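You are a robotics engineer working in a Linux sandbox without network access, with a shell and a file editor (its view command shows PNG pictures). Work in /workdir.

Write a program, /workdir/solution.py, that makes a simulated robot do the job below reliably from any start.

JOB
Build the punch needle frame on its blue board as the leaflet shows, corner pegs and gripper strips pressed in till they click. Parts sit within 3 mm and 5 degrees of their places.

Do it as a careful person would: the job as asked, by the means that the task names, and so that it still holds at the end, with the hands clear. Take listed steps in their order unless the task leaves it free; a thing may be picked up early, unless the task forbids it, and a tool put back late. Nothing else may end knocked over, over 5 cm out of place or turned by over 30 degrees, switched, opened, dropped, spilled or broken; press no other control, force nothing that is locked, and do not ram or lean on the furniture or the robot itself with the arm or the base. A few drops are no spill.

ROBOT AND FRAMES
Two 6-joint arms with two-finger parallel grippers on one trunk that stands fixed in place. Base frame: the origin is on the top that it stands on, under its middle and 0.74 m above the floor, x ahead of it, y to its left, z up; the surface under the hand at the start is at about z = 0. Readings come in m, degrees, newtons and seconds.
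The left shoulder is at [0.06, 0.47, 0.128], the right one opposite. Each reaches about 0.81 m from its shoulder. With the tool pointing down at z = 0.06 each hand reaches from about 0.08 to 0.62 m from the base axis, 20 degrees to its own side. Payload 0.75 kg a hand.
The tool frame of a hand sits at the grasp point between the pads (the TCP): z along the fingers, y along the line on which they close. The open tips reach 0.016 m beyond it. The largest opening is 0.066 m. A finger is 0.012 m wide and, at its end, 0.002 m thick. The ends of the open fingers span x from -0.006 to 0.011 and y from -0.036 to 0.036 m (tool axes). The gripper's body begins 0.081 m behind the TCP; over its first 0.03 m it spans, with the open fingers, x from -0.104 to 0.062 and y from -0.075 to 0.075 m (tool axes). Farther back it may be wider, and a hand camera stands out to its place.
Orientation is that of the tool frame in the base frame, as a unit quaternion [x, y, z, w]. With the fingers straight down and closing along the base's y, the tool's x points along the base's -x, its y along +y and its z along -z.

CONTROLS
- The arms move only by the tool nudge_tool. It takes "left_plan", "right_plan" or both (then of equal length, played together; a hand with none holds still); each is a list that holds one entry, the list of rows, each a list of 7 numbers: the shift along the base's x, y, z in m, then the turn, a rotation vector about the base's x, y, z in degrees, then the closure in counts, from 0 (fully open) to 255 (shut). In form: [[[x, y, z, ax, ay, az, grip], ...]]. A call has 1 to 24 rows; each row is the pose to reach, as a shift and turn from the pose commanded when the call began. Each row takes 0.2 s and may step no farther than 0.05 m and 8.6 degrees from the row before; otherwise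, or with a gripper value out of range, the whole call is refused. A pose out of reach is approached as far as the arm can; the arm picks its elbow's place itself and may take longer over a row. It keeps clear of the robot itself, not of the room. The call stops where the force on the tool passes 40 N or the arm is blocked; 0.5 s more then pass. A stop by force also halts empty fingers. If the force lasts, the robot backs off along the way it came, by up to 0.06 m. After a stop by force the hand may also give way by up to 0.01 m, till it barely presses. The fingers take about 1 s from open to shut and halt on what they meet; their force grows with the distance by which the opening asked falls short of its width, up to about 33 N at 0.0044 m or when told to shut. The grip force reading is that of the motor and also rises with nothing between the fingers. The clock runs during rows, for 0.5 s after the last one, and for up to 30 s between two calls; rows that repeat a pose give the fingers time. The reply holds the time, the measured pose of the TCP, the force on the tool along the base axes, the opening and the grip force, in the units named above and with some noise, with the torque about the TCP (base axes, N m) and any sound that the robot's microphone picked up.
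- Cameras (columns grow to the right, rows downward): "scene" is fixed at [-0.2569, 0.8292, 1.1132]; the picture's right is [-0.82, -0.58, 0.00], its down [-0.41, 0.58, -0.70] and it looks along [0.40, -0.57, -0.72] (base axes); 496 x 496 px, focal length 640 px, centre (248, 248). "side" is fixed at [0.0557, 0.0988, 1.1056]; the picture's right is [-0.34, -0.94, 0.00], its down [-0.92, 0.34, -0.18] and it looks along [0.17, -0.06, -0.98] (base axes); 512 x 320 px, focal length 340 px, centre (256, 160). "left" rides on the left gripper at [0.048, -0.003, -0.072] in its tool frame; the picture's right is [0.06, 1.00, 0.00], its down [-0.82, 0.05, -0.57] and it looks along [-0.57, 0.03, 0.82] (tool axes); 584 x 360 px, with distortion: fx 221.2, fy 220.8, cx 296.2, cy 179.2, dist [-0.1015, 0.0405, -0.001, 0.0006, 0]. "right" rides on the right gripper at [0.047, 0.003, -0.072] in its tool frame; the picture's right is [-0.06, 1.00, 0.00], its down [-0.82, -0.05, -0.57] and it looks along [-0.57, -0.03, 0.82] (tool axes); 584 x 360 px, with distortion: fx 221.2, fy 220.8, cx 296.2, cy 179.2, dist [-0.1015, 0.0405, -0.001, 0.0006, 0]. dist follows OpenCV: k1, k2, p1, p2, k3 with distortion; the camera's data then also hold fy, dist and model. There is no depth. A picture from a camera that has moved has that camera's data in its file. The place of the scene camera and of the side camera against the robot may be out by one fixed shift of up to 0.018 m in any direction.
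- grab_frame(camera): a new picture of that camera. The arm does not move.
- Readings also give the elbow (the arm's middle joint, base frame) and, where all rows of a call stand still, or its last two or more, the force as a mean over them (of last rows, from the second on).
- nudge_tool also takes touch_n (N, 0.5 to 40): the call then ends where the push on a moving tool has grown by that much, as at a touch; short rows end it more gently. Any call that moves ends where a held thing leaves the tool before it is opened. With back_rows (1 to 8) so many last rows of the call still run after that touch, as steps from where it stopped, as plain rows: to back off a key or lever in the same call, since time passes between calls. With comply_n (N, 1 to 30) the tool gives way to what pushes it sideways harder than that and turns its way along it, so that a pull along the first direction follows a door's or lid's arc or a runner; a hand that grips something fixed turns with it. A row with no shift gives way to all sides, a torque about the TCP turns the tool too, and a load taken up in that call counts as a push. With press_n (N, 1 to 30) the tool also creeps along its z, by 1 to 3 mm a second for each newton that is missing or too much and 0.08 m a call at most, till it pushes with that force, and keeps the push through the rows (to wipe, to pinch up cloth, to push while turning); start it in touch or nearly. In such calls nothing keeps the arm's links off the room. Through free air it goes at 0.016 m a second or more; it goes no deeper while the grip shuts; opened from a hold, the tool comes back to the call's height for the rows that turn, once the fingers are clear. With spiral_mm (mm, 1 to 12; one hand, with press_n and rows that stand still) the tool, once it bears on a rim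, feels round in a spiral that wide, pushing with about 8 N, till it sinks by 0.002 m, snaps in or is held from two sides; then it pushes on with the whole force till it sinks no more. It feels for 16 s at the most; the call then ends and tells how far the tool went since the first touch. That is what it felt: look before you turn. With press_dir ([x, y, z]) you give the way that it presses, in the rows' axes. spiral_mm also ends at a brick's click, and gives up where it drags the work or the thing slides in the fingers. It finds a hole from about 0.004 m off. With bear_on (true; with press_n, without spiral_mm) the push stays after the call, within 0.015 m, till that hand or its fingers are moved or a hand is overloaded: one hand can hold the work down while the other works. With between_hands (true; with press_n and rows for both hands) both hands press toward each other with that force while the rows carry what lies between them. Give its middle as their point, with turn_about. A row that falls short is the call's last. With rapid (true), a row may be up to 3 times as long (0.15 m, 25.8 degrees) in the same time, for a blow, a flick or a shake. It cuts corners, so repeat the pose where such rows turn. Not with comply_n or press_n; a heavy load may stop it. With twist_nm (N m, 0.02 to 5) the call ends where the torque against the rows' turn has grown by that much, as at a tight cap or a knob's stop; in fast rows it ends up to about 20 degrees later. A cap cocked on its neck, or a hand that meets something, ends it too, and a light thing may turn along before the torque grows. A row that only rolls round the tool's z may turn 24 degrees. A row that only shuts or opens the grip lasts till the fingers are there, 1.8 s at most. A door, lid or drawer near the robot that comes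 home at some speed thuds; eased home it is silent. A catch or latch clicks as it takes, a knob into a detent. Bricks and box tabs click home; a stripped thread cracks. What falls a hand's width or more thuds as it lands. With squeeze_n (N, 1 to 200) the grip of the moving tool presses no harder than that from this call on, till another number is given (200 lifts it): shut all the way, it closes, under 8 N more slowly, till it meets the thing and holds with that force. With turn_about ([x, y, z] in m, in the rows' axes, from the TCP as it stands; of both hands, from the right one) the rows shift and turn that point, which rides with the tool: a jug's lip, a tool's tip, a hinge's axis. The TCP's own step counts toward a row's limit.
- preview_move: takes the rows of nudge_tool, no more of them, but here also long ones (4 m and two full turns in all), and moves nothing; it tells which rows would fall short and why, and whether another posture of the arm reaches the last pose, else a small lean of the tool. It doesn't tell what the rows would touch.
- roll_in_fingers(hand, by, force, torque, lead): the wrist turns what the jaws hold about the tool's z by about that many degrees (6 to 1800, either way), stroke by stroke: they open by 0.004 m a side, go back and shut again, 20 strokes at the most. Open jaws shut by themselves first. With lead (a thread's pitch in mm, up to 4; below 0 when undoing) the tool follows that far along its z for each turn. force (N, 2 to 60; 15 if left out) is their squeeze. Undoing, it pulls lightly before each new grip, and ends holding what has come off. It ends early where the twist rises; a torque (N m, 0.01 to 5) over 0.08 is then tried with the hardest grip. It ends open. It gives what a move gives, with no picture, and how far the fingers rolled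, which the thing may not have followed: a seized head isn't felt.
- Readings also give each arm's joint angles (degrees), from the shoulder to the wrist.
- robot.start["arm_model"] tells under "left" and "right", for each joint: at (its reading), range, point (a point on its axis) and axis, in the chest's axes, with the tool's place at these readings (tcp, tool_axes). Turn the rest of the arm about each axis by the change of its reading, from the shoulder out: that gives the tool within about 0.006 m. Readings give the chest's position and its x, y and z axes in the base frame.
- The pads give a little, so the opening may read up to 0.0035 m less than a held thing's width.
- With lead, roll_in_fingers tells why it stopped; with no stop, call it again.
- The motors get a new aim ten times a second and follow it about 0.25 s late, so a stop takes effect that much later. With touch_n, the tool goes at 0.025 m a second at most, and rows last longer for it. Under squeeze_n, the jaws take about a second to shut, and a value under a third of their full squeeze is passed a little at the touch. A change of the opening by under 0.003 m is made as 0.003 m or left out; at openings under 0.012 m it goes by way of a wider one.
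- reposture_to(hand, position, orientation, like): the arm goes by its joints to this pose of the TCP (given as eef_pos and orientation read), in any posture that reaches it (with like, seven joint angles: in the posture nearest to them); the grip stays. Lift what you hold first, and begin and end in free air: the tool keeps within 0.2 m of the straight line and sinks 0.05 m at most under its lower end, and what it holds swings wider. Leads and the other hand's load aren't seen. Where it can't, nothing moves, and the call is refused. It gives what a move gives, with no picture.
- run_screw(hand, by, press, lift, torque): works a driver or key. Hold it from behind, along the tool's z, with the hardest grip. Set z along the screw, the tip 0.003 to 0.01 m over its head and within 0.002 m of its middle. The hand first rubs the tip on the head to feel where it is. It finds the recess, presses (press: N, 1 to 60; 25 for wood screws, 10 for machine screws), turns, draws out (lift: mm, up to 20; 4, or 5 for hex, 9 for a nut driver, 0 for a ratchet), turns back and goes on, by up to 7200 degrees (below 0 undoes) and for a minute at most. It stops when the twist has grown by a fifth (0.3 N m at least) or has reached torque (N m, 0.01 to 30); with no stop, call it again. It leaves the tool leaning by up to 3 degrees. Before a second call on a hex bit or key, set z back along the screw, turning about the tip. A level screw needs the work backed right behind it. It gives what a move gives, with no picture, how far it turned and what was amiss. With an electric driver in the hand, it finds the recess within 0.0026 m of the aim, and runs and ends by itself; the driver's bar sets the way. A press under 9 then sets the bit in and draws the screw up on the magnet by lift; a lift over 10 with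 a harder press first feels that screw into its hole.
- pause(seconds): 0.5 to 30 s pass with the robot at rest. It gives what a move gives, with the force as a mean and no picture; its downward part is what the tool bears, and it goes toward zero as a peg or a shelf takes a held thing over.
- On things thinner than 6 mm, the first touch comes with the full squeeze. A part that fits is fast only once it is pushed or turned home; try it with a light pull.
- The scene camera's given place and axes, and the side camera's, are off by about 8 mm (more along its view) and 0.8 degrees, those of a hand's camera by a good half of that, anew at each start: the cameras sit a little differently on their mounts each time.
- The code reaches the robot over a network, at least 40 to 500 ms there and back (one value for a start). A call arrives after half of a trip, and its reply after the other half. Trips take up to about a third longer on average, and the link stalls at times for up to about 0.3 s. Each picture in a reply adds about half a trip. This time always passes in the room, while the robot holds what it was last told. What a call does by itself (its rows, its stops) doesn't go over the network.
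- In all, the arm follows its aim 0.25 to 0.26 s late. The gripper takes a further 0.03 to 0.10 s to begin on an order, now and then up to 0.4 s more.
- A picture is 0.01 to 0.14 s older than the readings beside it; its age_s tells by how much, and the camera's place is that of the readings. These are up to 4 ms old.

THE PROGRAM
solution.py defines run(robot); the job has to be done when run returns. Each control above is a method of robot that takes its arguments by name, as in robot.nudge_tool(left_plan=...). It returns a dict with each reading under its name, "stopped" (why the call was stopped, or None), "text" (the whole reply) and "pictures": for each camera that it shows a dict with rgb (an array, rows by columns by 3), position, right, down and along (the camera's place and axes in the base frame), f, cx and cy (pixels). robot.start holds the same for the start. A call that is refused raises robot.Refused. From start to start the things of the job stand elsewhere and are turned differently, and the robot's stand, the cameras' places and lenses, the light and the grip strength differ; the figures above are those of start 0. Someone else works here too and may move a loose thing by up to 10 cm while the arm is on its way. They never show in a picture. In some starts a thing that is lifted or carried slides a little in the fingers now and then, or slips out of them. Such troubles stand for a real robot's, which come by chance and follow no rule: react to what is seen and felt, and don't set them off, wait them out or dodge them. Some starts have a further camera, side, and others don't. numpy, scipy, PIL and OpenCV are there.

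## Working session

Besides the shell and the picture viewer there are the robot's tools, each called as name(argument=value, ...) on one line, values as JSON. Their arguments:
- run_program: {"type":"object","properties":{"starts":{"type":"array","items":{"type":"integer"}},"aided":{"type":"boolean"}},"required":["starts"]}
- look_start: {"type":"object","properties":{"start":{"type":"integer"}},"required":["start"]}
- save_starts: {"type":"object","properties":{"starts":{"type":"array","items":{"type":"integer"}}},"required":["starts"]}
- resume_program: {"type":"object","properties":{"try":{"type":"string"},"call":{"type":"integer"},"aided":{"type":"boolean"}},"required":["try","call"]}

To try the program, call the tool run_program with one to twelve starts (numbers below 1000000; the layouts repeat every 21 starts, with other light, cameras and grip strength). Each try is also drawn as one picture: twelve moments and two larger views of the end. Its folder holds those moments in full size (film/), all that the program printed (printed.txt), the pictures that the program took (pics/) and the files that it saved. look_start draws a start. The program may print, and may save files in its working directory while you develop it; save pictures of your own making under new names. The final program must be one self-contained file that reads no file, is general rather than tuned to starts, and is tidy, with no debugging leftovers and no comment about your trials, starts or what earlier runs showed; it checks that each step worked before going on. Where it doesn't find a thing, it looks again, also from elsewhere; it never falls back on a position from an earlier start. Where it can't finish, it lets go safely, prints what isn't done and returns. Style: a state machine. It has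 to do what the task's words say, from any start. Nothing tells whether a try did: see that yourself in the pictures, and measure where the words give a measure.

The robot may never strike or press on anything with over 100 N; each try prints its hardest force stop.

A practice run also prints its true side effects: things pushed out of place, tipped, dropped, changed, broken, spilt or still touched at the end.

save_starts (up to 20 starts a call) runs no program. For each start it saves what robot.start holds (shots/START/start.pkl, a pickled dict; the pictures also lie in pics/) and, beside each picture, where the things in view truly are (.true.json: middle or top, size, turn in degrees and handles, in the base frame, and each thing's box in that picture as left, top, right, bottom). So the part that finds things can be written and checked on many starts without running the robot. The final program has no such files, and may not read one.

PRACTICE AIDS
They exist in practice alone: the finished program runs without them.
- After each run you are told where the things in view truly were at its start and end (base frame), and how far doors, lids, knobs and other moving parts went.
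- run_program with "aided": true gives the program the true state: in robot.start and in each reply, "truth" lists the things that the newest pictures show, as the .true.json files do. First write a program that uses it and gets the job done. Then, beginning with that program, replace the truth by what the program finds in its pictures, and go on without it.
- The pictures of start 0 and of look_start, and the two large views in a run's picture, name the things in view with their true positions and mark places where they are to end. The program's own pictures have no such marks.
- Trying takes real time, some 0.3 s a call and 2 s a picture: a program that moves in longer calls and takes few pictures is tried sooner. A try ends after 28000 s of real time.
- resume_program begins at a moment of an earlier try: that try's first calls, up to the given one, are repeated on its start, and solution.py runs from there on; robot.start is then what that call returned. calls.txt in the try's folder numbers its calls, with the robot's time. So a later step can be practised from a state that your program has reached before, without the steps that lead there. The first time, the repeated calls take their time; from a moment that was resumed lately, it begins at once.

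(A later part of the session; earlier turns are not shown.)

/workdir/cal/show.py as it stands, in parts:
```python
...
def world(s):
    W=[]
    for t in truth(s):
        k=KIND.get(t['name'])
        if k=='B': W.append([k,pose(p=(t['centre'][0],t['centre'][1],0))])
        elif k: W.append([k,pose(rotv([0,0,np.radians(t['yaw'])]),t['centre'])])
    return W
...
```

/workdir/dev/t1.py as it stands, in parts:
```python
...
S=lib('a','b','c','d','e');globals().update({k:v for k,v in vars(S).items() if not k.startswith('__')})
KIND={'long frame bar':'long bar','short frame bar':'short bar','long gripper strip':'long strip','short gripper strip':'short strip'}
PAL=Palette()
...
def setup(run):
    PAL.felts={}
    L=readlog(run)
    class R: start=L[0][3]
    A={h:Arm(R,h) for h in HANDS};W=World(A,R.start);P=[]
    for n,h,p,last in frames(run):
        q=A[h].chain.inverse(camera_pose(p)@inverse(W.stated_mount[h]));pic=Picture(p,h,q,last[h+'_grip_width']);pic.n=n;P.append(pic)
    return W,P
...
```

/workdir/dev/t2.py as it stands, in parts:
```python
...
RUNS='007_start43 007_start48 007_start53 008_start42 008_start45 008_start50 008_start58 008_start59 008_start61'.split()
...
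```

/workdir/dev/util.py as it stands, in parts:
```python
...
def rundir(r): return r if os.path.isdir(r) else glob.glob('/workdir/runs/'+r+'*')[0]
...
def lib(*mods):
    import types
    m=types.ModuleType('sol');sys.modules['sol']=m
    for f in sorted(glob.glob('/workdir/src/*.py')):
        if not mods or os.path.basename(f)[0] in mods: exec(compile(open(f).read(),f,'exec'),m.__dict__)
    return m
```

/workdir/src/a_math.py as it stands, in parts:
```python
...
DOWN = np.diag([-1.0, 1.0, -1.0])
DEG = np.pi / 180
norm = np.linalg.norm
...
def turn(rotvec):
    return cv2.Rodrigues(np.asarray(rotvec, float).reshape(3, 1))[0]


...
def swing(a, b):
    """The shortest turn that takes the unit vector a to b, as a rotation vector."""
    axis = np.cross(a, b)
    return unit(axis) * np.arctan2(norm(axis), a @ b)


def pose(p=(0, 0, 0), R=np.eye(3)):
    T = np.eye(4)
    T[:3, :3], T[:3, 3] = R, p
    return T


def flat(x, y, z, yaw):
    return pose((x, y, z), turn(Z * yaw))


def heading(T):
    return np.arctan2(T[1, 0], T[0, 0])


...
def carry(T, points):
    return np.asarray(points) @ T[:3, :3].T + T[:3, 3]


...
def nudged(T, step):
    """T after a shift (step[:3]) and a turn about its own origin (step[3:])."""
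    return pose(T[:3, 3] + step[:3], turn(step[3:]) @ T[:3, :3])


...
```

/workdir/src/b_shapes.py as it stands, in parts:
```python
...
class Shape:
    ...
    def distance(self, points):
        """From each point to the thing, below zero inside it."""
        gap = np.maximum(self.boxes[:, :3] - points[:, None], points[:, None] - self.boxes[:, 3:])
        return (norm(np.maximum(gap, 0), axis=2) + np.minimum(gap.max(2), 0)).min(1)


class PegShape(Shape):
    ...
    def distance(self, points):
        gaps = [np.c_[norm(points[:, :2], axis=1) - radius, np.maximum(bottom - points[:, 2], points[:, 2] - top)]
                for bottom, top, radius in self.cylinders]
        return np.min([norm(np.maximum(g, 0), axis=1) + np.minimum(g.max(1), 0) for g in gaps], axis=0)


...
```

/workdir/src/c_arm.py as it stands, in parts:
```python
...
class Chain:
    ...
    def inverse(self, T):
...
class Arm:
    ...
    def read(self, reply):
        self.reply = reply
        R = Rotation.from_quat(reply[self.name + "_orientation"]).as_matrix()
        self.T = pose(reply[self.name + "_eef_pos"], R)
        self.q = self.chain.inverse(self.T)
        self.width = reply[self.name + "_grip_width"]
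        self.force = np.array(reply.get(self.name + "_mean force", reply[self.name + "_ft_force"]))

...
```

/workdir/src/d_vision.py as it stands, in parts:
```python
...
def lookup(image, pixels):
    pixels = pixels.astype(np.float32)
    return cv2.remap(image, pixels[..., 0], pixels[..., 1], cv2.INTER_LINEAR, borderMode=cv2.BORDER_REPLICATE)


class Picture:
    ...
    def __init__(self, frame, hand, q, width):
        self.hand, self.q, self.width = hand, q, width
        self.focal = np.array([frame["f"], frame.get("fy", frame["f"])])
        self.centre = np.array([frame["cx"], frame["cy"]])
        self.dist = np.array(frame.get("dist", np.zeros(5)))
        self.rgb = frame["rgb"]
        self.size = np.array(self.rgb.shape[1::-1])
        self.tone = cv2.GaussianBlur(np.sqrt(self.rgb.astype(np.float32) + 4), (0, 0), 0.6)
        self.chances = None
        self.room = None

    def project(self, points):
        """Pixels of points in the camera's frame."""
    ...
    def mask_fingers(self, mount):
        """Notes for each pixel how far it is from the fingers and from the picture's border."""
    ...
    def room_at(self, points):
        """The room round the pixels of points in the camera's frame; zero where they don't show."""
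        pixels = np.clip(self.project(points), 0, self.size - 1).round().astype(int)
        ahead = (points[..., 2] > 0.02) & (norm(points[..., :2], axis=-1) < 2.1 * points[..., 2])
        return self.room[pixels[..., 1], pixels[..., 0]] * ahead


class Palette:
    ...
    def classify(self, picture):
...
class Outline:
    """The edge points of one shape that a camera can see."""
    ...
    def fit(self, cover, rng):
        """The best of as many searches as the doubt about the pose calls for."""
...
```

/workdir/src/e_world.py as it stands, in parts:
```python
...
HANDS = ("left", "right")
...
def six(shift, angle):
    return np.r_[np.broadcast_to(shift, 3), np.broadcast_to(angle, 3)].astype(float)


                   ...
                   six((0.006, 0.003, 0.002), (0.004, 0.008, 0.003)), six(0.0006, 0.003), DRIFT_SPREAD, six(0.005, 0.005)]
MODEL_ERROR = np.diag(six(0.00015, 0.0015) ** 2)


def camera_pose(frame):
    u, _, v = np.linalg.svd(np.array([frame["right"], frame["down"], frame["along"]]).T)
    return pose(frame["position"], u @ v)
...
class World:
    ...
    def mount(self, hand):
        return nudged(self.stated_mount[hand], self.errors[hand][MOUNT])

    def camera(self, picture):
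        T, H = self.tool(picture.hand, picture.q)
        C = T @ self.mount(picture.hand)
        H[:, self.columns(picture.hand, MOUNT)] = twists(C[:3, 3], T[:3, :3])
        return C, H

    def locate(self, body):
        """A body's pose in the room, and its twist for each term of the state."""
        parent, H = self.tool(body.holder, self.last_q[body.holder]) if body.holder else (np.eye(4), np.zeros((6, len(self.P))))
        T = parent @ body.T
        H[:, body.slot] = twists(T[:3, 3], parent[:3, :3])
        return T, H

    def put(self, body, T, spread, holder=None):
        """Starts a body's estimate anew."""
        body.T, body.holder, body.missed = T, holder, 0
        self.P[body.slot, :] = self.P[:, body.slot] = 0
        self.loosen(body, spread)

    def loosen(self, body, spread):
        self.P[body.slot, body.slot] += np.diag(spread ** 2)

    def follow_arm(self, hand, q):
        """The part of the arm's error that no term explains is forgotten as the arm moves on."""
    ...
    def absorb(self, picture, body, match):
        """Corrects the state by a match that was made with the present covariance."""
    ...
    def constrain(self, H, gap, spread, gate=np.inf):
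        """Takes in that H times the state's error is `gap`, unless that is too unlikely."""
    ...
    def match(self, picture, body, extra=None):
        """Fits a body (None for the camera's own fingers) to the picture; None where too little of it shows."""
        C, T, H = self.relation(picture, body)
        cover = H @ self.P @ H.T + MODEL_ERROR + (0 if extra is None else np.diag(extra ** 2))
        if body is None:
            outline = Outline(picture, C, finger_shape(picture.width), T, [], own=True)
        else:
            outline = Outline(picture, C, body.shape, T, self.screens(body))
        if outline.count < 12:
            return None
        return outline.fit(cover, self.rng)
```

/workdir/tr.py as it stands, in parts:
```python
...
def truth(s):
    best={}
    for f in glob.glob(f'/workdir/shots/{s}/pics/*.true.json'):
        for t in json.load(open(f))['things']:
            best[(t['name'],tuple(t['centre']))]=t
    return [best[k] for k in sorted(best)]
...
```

View /workdir/v/a.png

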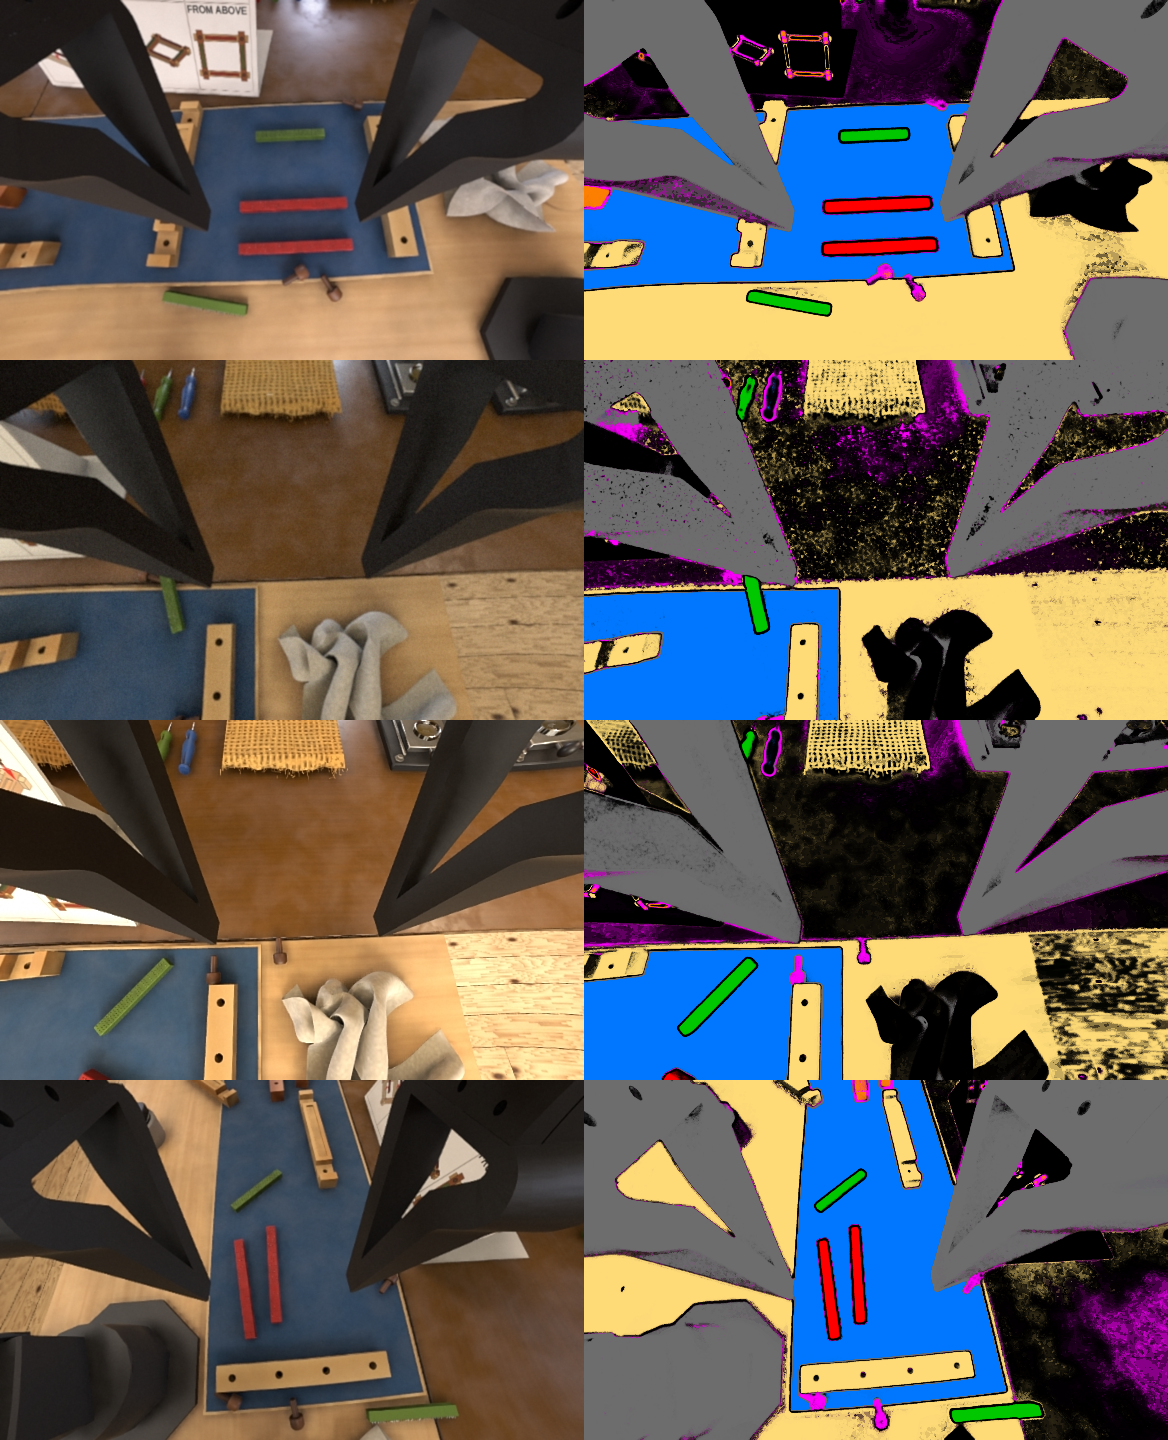

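```bash
cd /workdir; export OMP_NUM_THREADS=1; python3 - <<'E'
s=open('src/e_world.py').read()
s=s.replace('''        return outline.fit(cover, self.rng)
''','''        match = outline.fit(cover, self.rng)
        return match if match.count >= max(12, outline.count / 3) else None

    def learn_mount(self, pictures):
        """Finds how one camera truly sits on its gripper from the outline of the fingers."""
        for picture in sorted(pictures, key=lambda p: -getattr(self.match(p, None), "quality", 0)):
            match = self.match(picture, None)
            if match and match.quality > 0.85:
                self.absorb(picture, None, match)

    def observe(self, picture):
        """Fits all that the picture should show, the surest first, and notes what has moved or is gone."""
        self.clock += 1
        self.follow_arm(picture.hand, picture.q)
        picture.mask_fingers(self.mount(picture.hand))
        picture.matches = {}
        for body in sorted((b for b in self.bodies if b.T is not None), key=self.doubt):
            match = self.match(picture, body)
            if match is None:
                continue
            if match.quality < SURE:
                extra = MOVED[body.kind]
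                wide = self.match(picture, body, extra)
                if wide and wide.count >= 20 and wide.quality > max(GOOD + 0.1, match.quality + 0.1):
                    self.loosen(body, extra)
                    match = wide
            picture.matches[body] = match
            if match.quality > GOOD:
                self.absorb(picture, body, match)
                self.lay_flat(body)
                body.seen, body.missed = self.clock, 0
            elif match.quality < 0.45 and match.count >= 20:
                body.missed += 1
        picture.camera = self.camera(picture)[0]

    def doubt(self, body):
        """How far the body's middle may be off."""
        return np.sqrt(np.trace(self.P[body.slot, body.slot][:3, :3]))

    def on_felt(self, points, margin=0.0):
        return (abs(carry(inverse(self.board.T), points)[..., :2]) < FELT_HALF - margin).all(-1)

    def lay_flat(self, body):
        """A bar or a strip that is seen about level on the felt lies exactly so."""
        if body.holder or body.kind in ("board", "peg") or not self.on_felt(body.T[:3, 3], 0.015):
            return
        axis = np.argmax(abs(body.T[2, :3]))
        tilt = swing(body.T[:3, axis] * np.sign(body.T[2, axis]), Z)
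        gap = np.r_[BOARD_TOP + body.shape.high[axis] - body.T[2, 3], tilt[:2]]
        H = np.eye(len(self.P))[body.slot][2:5]
        if abs(gap[0]) < 0.0015 and norm(tilt) < 0.03 and self.P[body.slot, body.slot][2, 2] > 0.00015 ** 2:
            self.constrain(H, gap, np.array([0.00015, 0.002, 0.002]), gate=4)
''')
s=s.replace('''MODEL_ERROR = np.diag(six(0.00015, 0.0015) ** 2)
''','''MODEL_ERROR = np.diag(six(0.00015, 0.0015) ** 2)
GOOD, SURE = 0.65, 0.88
MOVED = {kind: six((0.004, 0.004, 0.002), (0.03, 0.03, 0.05)) for kind in KIT}
MOVED.update(board=six((0.003, 0.003, 0), (0, 0, 0.008)), peg=six((0.003, 0.003, 0.002), (0.1, 0.1, 0.2)))
''')
open('src/e_world.py','w').write(s)
s=open('src/d_vision.py').read()
s=s.replace('''        self.chances = None
        self.room = None
''','''        self.chances = self.room = self.camera = None
        self.matches = {}
''')
open('src/d_vision.py','w').write(s)
E
cat > src/f_find.py <<'E'

# ------------------------------------------------------------------ finding things


class TopView:
    """Pictures laid onto a map of the bench, the steepest and nearest view counting most."""

    LOW, CELL, CELLS = np.array([-0.1, -0.76]), 0.002, (350, 740)

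    def __init__(self, pictures):
        self.pictures = pictures
        self.points = np.zeros((*self.CELLS, 3), np.float32)
        self.points[..., :2] = self.LOW + self.CELL * np.moveaxis(np.indices(self.CELLS), 0, 2)

    def layers(self, heights, sources):
        """The maps of some images of each picture, taken at these heights, and where anything was seen."""
        self.points[..., 2] = heights
        sums, total = 0, np.zeros(self.CELLS, np.float32)
        for picture in self.pictures:
            local = carry(inverse(picture.camera).astype(np.float32), self.points)
            squared = (local ** 2).sum(2)
            pixels = picture.project(local)
            shown = (lookup(picture.room, pixels) > 2) & (local[..., 2] ** 2 > 0.2 * squared) & (local[..., 2] > 0)
            weight = (shown * (squared < 0.33) * (picture.camera[2, 3] / squared / 3) ** 6).astype(np.float32)
            sums = sums + weight * np.array([lookup(image, pixels) for image in sources(picture)])
            total += weight
        return sums / np.maximum(total, 1e-9) / 255, total > 1e-4

    def kernel(self, boxes, yaw, rim):
        """Weights that sum to one inside the boxes (x0, x1, half width) and to minus one in a rim round them."""
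        reach = int((max(np.hypot(max(-a, b), w) for a, b, w in boxes) + 1.5 * rim) / self.CELL) + 1
        u, v = np.tensordot(turn(-Z * yaw)[:2, :2], (np.indices((2 * reach + 1,) * 2) - reach) * self.CELL, 1)
        gap = np.min([np.maximum(np.maximum(a - u, u - b), abs(v) - w) for a, b, w in boxes], axis=0)
        inside, round_it = gap < 0, (gap > rim / 3) & (gap < rim)
        return (inside / inside.sum() - round_it / round_it.sum()).astype(np.float32)

    def peaks(self, scores, yaws, count, apart):
        """The best places as (score, x, y, yaw), given a map of scores for each yaw."""
        best, best_yaw = np.full(self.CELLS, -1, np.float32), np.zeros(self.CELLS)
        for yaw in yaws:
            score = scores(yaw)
            best_yaw[score > best] = yaw
            best = np.maximum(best, score)
        i, j = np.nonzero(best >= cv2.dilate(best, np.ones((2 * int(apart / self.CELL) + 1,) * 2)))
        order = np.argsort(-best[i, j])[:count]
        return [(best[a, b], *self.points[a, b, :2].astype(float), best_yaw[a, b]) for a, b in zip(i[order], j[order])]

    def slide(self, layer, boxes, yaw, rim):
        return cv2.filter2D(layer.astype(np.float32), -1, self.kernel(boxes, yaw, rim), borderType=cv2.BORDER_REPLICATE)

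    def shift(self, layer, by):
        move = np.float32([[1, 0, -by[1] / self.CELL], [0, 1, -by[0] / self.CELL]])
        return cv2.warpAffine(layer, move, layer.shape[::-1])


def ground(world, points, solids=()):
    """The height of the table, the board or the given flat-lying bodies under each point."""
    heights = BOARD_TOP * (abs(carry(inverse(world.board.T), points)[..., :2]) < BOARD_HALF).all(-1)
    for body in solids:
        local = carry(inverse(body.T), points)[..., :2]
        for box in body.shape.boxes:
            top = carry(body.T, (box[:3] + box[3:]) / 2)[2] + (box[5] - box[2]) / 2
            heights = np.maximum(heights, top * ((local > box[:2]) & (local < box[3:5])).all(-1))
    return heights


def resting(world, kind, x, y, yaw, solids=()):
    """The pose in which a part comes to rest there: a peg on its side, the others right way up."""
    shape, way = SHAPES[kind], turn(Z * yaw) @ X
    if kind == "peg":
        floor = ground(world, np.array([x, y, 0]) + way * HEAD_LENGTH / 2, solids)
        return flat(x, y, floor + HEAD_RADIUS, yaw) @ pose(R=turn(Y * np.pi / 2))
    along = np.linspace(-1, 1, 40) * shape.high[0]
    floor = ground(world, np.array([x, y, 0]) + np.outer(along, way), solids)
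    slopes = (floor[None, 20:] - floor[:20, None]) / (along[None, 20:] - along[:20, None])
    middles = floor[:20, None] - slopes * along[:20, None]
    best = np.unravel_index(middles.argmax(), middles.shape)
    return flat(x, y, middles[best] + shape.high[2], yaw) @ pose(R=turn(-Y * np.arctan(slopes[best])))


def find_board(world, pictures):
    top = TopView(pictures)
    (felt, wood), seen = top.layers(BOARD_TOP, lambda p: p.chances[[FELT, WOOD]])
    outline = [(-FELT_HALF[0], FELT_HALF[0], FELT_HALF[1])]
    score, x, y, yaw = top.peaks(lambda a: top.slide(np.where(seen, felt, 0.4), outline, a, 0.05), np.arange(-24, 25, 3) * DEG, 1, 0.01)[0]
    if score < 0.3:
        return False

    def rack_likeness(T):
        near = (abs(carry(inverse(T), top.points) - RACK_CENTRE)[..., :2] < RACK_HALF[:2] + (-0.02, 0.015)).all(-1)
        return wood[near].mean()

    T = max((flat(x, y, 0, yaw), flat(x, y, 0, yaw + np.pi)), key=lambda T: rack_likeness(T) + 0.15 * T[0, 0])
    world.put(world.board, T, six((0.015, 0.02, 0), (0, 0, 0.03)))
    return True


def hole_likeness(picture):
    """Dark spots in light wood."""
    bright = picture.tone.sum(2)
    around = cv2.morphologyEx(bright, cv2.MORPH_CLOSE, cv2.getStructuringElement(cv2.MORPH_ELLIPSE, (15, 15)))
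    wooden = cv2.morphologyEx(picture.chances[WOOD], cv2.MORPH_CLOSE, np.ones((13, 13)))
    return np.clip((1 - bright / around - 0.15) * 3, 0, 1) * wooden


def guesses(world, pictures, kind):
    """Likely places of parts of one kind, each as a list of poses to choose from."""
    top, shape = TopView(pictures), SHAPES[kind]
    solids = [] if "bar" in kind else [b for b in world.bodies if b.T is not None and not b.holder and b.kind in ("board", "long bar", "short bar")]
    heights = ground(world, top.points, solids) + (0.013 if "bar" in kind else 0.008)
    if kind == "peg":
        (brown,), _ = top.layers(heights, lambda p: [p.chances[BROWN]])
        outline = [(0, HEAD_LENGTH, HEAD_RADIUS), (-SHANK_LENGTH, 0, SHANK_RADIUS)]
        places = []
        for score, x, y, yaw in top.peaks(lambda a: top.slide(brown, outline, a, 0.007), np.arange(0, 360, 15) * DEG, 10, 0.008):
            if score > 0.2:
                lying = resting(world, kind, x, y, yaw, solids)
                head = carry(lying, Z * HEAD_LENGTH / 2)
                places.append([pose(head, turn(Z * a * DEG)) @ pose(-head) @ lying for a in (0, 45, -45, 90, -90, 135, -135, 180)]
                              + [pose(head + Z * (HEAD_LENGTH - HEAD_RADIUS), DOWN)])
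        return places + [[world.board.T @ pose(RACK_CENTRE + ((i - 1.5) * RACK_PITCH, 0, RACK_HALF[2]))] for i in range(4)]
    outline = [(shape.low[0], shape.high[0], shape.high[1])]
    (colour, holes), seen = top.layers(heights, lambda p: [p.chances[shape.stuff], hole_likeness(p) if kind == "long bar" else p.room * 0])
    if kind == "long bar":
        rack = (abs(carry(inverse(world.board.T), top.points) - RACK_CENTRE)[..., :2] < RACK_HALF[:2] + 0.008).all(-1)
        colour = np.where(seen & ~rack & world.on_felt(top.points, 0.004), colour, 0.1)
        holes = cv2.dilate(np.where(rack, 0, holes).astype(np.float32), np.ones((5, 5)))

    def scores(yaw):
        score = top.slide(colour, outline, yaw, 0.012)
        if kind == "long bar":
            half = turn(Z * yaw)[:2, 0] * LONG_NOTCH
            score += 0.6 * np.minimum(top.shift(holes, half), top.shift(holes, -half))
        return score

    return [[resting(world, kind, x, y, yaw, solids) @ pose(R=turn(X * a * DEG)) for a in ((0, 90, -90, 180) if "bar" in kind else (0,))]
            for score, x, y, yaw in top.peaks(scores, np.arange(0, 180, 3) * DEG, 6, 0.012) if score > 0.2]


def put_to_test(world, pictures, part, T):
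    """Fits a guess to the pictures that show it best; gives how well it fits, and the better pose."""
    screens = world.screens(part)

    def worth(picture):
        local = carry(inverse(picture.camera) @ T, part.shape.corners * 0.8)
        return (picture.room_at(local) > 3).mean() ** 2 / norm(local.mean(0)) ** 2

    cover = np.diag((six(0.002, (0.08, 0.08, 0.25)) if part.kind == "peg" else six((0.004, 0.004, 0.002), (0.04, 0.04, 0.04))) ** 2)
    qualities = []
    for picture in sorted(pictures, key=worth, reverse=True)[:4]:
        outline = Outline(picture, picture.camera, part.shape, T, screens)
        if outline.count >= 10 and len(qualities) < 3:
            match = outline.fit(cover, world.rng)
            qualities.append(match.quality)
            if match.quality > 0.5:
                T, cover = nudged(T, match.step), np.linalg.inv(np.linalg.inv(cover) + match.information) + np.diag(six(0.0007, 0.005) ** 2)
            elif len(qualities) == 2 and max(qualities) < 0.5:
                break
    return (np.mean(sorted(qualities)[-2:]) if qualities else 0), T


def find_parts(world, pictures):
    """Looks in the pictures for the parts whose places aren't known."""
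    for kind in KIT:
        lost = [part for part in world.parts if part.kind == kind and part.T is None]
        found = []
        for poses in guesses(world, pictures, kind) if lost else []:
            tests = []
            for T in poses:
                quality, T = put_to_test(world, pictures, lost[0], T)
                tests.append((quality - 0.04 * bool(tests), T))
                if quality > SURE:
                    break
            found.append(max(tests, key=lambda test: test[0]))
        for quality, T in sorted(found, key=lambda test: -test[0]):
            core = carry(T, np.linspace(0.6 * SHAPES[kind].low, 0.6 * SHAPES[kind].high, 5) * (Z if kind == "peg" else X))
            taken = any(other.shape.distance(carry(inverse(world.locate(other)[0]), core)).mean() < 0.002
                        for other in world.parts if other.kind == kind and other.T is not None)
            if lost and quality > GOOD and not taken:
                part = lost.pop()
                world.put(part, T, six(0.0015, 0.12 if kind == "peg" else 0.025))
                part.pins_known = part.placed = False
E
cat > dev/t6.py <<'E'
from t1 import *
S=lib('a','b','c','d','e','f');globals().update({k:v for k,v in vars(S).items() if not k.startswith('__')})
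import t1;t1.__dict__.update({k:v for k,v in vars(S).items() if not k.startswith('__')})
from t2 import RUNS
KIND['corner peg']='peg'
def boot(run):
    W,P=setup(run);V=[]
    for h in HANDS:
        v=[p for p in P if p.hand==h][:9];V+=v
        for p in v: classify(p,0)
        W.learn_mount(v)
    for p in V: p.mask_fingers(W.mount(p.hand));p.camera=W.camera(p)[0]
    find_board(W,V)
    for p in V: W.observe(p)
    for p in V: W.observe(p)
    find_parts(W,V)
    for p in V: W.observe(p)
    return W,P,V
def compare(W,st):
    o=''
    for t in truth(st%21):
        if 'board' in t['name']: o+=f" board {((W.board.T[:2,3]-t['centre'][:2])*1e3).round(1)} {heading(W.board.T)/DEG:.1f}"
        if t['name'] not in KIND: continue
        k=KIND[t['name']];c=lambda b:carry(b.T,Z*-.0035 if k=='peg' else Z*0);B=[b for b in W.parts if b.kind==k and b.T is not None]
        d=min([norm(c(b)-t['centre']) for b in B]+[9]);o+=f' {k[0]}{k.split()[-1][0]}:{d*1e3:.1f}'+('<<<' if d>.004 else '')
    return o
if __name__=='__main__':
  for run in sys.argv[1:] or RUNS:
    t0=time.time();W,P,V=boot(run);st=int(rundir(run).split('start')[-1]);print(run[-2:],round(time.time()-t0),compare(W,st),[b.missed for b in W.bodies if b.missed])
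    for p in P:
        if p not in V: classify(p,0);W.observe(p)
    print('     ',compare(W,st),[b.missed for b in W.bodies if b.missed],flush=True)
    for p in P: p.chances=None;p.tone=None
    pickle.dump((W,P),open(f'/tmp/solved_{run}.pkl','wb'))
E
cd dev; python3 t6.py
```

```text
43 10  pp:6.0<<< pp:4.6<<< pp:5.1<<< pp:3.9 board [6.1 0.6] -0.0 lb:8.5<<< lb:5.9<<< ls:5.2<<< ls:5.8<<< sb:6.7<<< sb:6.6<<< ss:8.0<<< ss:6.4<<< []
       pp:6.0<<< pp:4.7<<< pp:5.7<<< pp:5.7<<< board [6.1 0.6] -0.0 lb:6.6<<< lb:5.9<<< ls:5.5<<< ls:5.9<<< sb:6.5<<< sb:6.6<<< ss:8.3<<< ss:6.4<<< [5]
48 9  pp:4.4<<< pp:5.2<<< pp:5.1<<< pp:7.1<<< board [3.4 1.6] 0.2 lb:2.5 lb:3.9 ls:4.8<<< ls:4.7<<< sb:3.1 sb:3.3 ss:5.1<<< ss:4.5<<< []
       pp:4.3<<< pp:5.3<<< pp:5.3<<< pp:5.0<<< board [3.4 1.7] 0.3 lb:2.5 lb:3.9 ls:4.8<<< ls:4.9<<< sb:3.0 sb:3.3 ss:5.1<<< ss:5.4<<< []
53 10  pp:3.4 pp:3.3 pp:3.7 pp:5.4<<< board [-0.2  3.2] 0.4 lb:3.7 lb:3.8 ls:3.0 ls:2.9 sb:4.2<<< sb:6.0<<< ss:2.5 ss:4.5<<< []
       pp:3.6 pp:3.6 pp:3.9 pp:5.6<<< board [-0.2  3.3] 0.4 lb:5.4<<< lb:3.7 ls:3.1 ls:3.1 sb:4.1<<< sb:4.9<<< ss:2.3 ss:4.5<<< []
42 10  pp:6.4<<< pp:6.5<<< pp:6.1<<< pp:6.2<<< board [ 6.1 -0.4] 0.0 lb:5.7<<< lb:6.3<<< ls:5.9<<< ls:6.3<<< sb:6.0<<< sb:6.1<<< ss:6.6<<< ss:7.2<<< []
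       pp:6.3<<< pp:6.5<<< pp:6.6<<< pp:6.2<<< board [ 6.1 -0.3] 0.0 lb:5.8<<< lb:6.3<<< ls:5.6<<< ls:6.3<<< sb:6.0<<< sb:6.1<<< ss:7.2<<< ss:7.1<<< []
45 10  pp:4.8<<< pp:4.8<<< pp:3.9 pp:4.6<<< board [ 2.7 -3.1] -0.3 lb:5.5<<< lb:4.3<<< ls:3.8 ls:3.7 sb:3.0 sb:5.2<<< ss:5.2<<< ss:4.4<<< []
       pp:3.7 pp:3.3 pp:3.8 pp:4.5<<< board [ 2.7 -3.2] -0.3 lb:4.5<<< lb:4.4<<< ls:3.7 ls:3.7 sb:5.0<<< sb:5.3<<< ss:4.1<<< ss:4.2<<< [6]
50 11  pp:12.3<<< pp:6.2<<< pp:8.8<<< pp:11.4<<< board [-29.4   7.9] 1.4 lb:9000.0<<< lb:9000.0<<< ls:16.9<<< ls:9.2<<< sb:16.8<<< sb:16.2<<< ss:21.2<<< ss:8.1<<< [2, 8, 3, 2, 4, 7]
       pp:12.3<<< pp:15.4<<< pp:8.9<<< pp:18.5<<< board [-28.1   6.7] 1.7 lb:9000.0<<< lb:9000.0<<< ls:17.4<<< ls:21.2<<< sb:17.1<<< sb:16.4<<< ss:17.5<<< ss:7.2<<< [2, 5, 10]
58 10  pp:1.7 pp:2.8 pp:3.8 pp:2.6 board [-0.3 -1.5] -0.2 lb:1.8 lb:1.6 ls:6.6<<< ls:2.2 sb:1.6 sb:2.1 ss:1.6 ss:3.7 []
       pp:1.6 pp:2.6 pp:3.2 pp:2.4 board [-0.3 -1.5] -0.2 lb:1.6 lb:1.7 ls:2.3 ls:2.2 sb:1.7 sb:2.2 ss:1.5 ss:3.5 [1, 1]
59 10  pp:8.9<<< pp:9.0<<< pp:8.1<<< pp:7.6<<< board [-7.  -0.5] -0.2 lb:6.4<<< lb:6.7<<< ls:8.4<<< ls:7.9<<< sb:6.3<<< sb:5.9<<< ss:7.8<<< ss:7.0<<< []
       pp:8.8<<< pp:8.8<<< pp:8.2<<< pp:7.1<<< board [-7.1 -0.5] -0.2 lb:6.3<<< lb:6.8<<< ls:8.4<<< ls:8.3<<< sb:6.4<<< sb:5.9<<< ss:7.8<<< ss:7.7<<< []
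61 10  pp:4.7<<< pp:3.8 pp:3.7 pp:3.8 board [-3.6 -0.1] -0.1 lb:6.5<<< lb:3.6 ls:3.9 ls:4.3<<< sb:2.9 sb:2.7 ss:4.4<<< ss:4.3<<< []
       pp:4.6<<< pp:3.8 pp:3.8 pp:3.8 board [-3.6 -0.1] -0.1 lb:4.9<<< lb:3.6 ls:3.9 ls:4.3<<< sb:3.0 sb:2.8 ss:5.9<<< ss:4.3<<< []
```

```bash
cd /workdir; ls; ls src dev runs; wc -l src/*.py dev/*.py
```

```text
__pycache__
build.sh
cal
dev
exp
mont.py
pics
runs
sheet.py
shots
solution.py
src
start0
tr.py
v
dev:
e_survey.py
log.py
t1.py
t2.py
t3.py
t4.py
t5.py
t6.py
util.py

runs:
002_start1
004_start0
005_start0
005_start21
006_start1
007_start43
007_start48
007_start53
008_start42
008_start45
008_start50
008_start58
008_start59
008_start61

src:
a_math.py
b_shapes.py
c_arm.py
d_vision.py
e_world.py
f_find.py
   84 src/a_math.py
  198 src/b_shapes.py
  136 src/c_arm.py
  240 src/d_vision.py
  223 src/e_world.py
  182 src/f_find.py
   28 dev/e_survey.py
   17 dev/log.py
   42 dev/t1.py
   68 dev/t2.py
   12 dev/t3.py
   16 dev/t4.py
   15 dev/t5.py
   34 dev/t6.py
   27 dev/util.py
 1322 total
```

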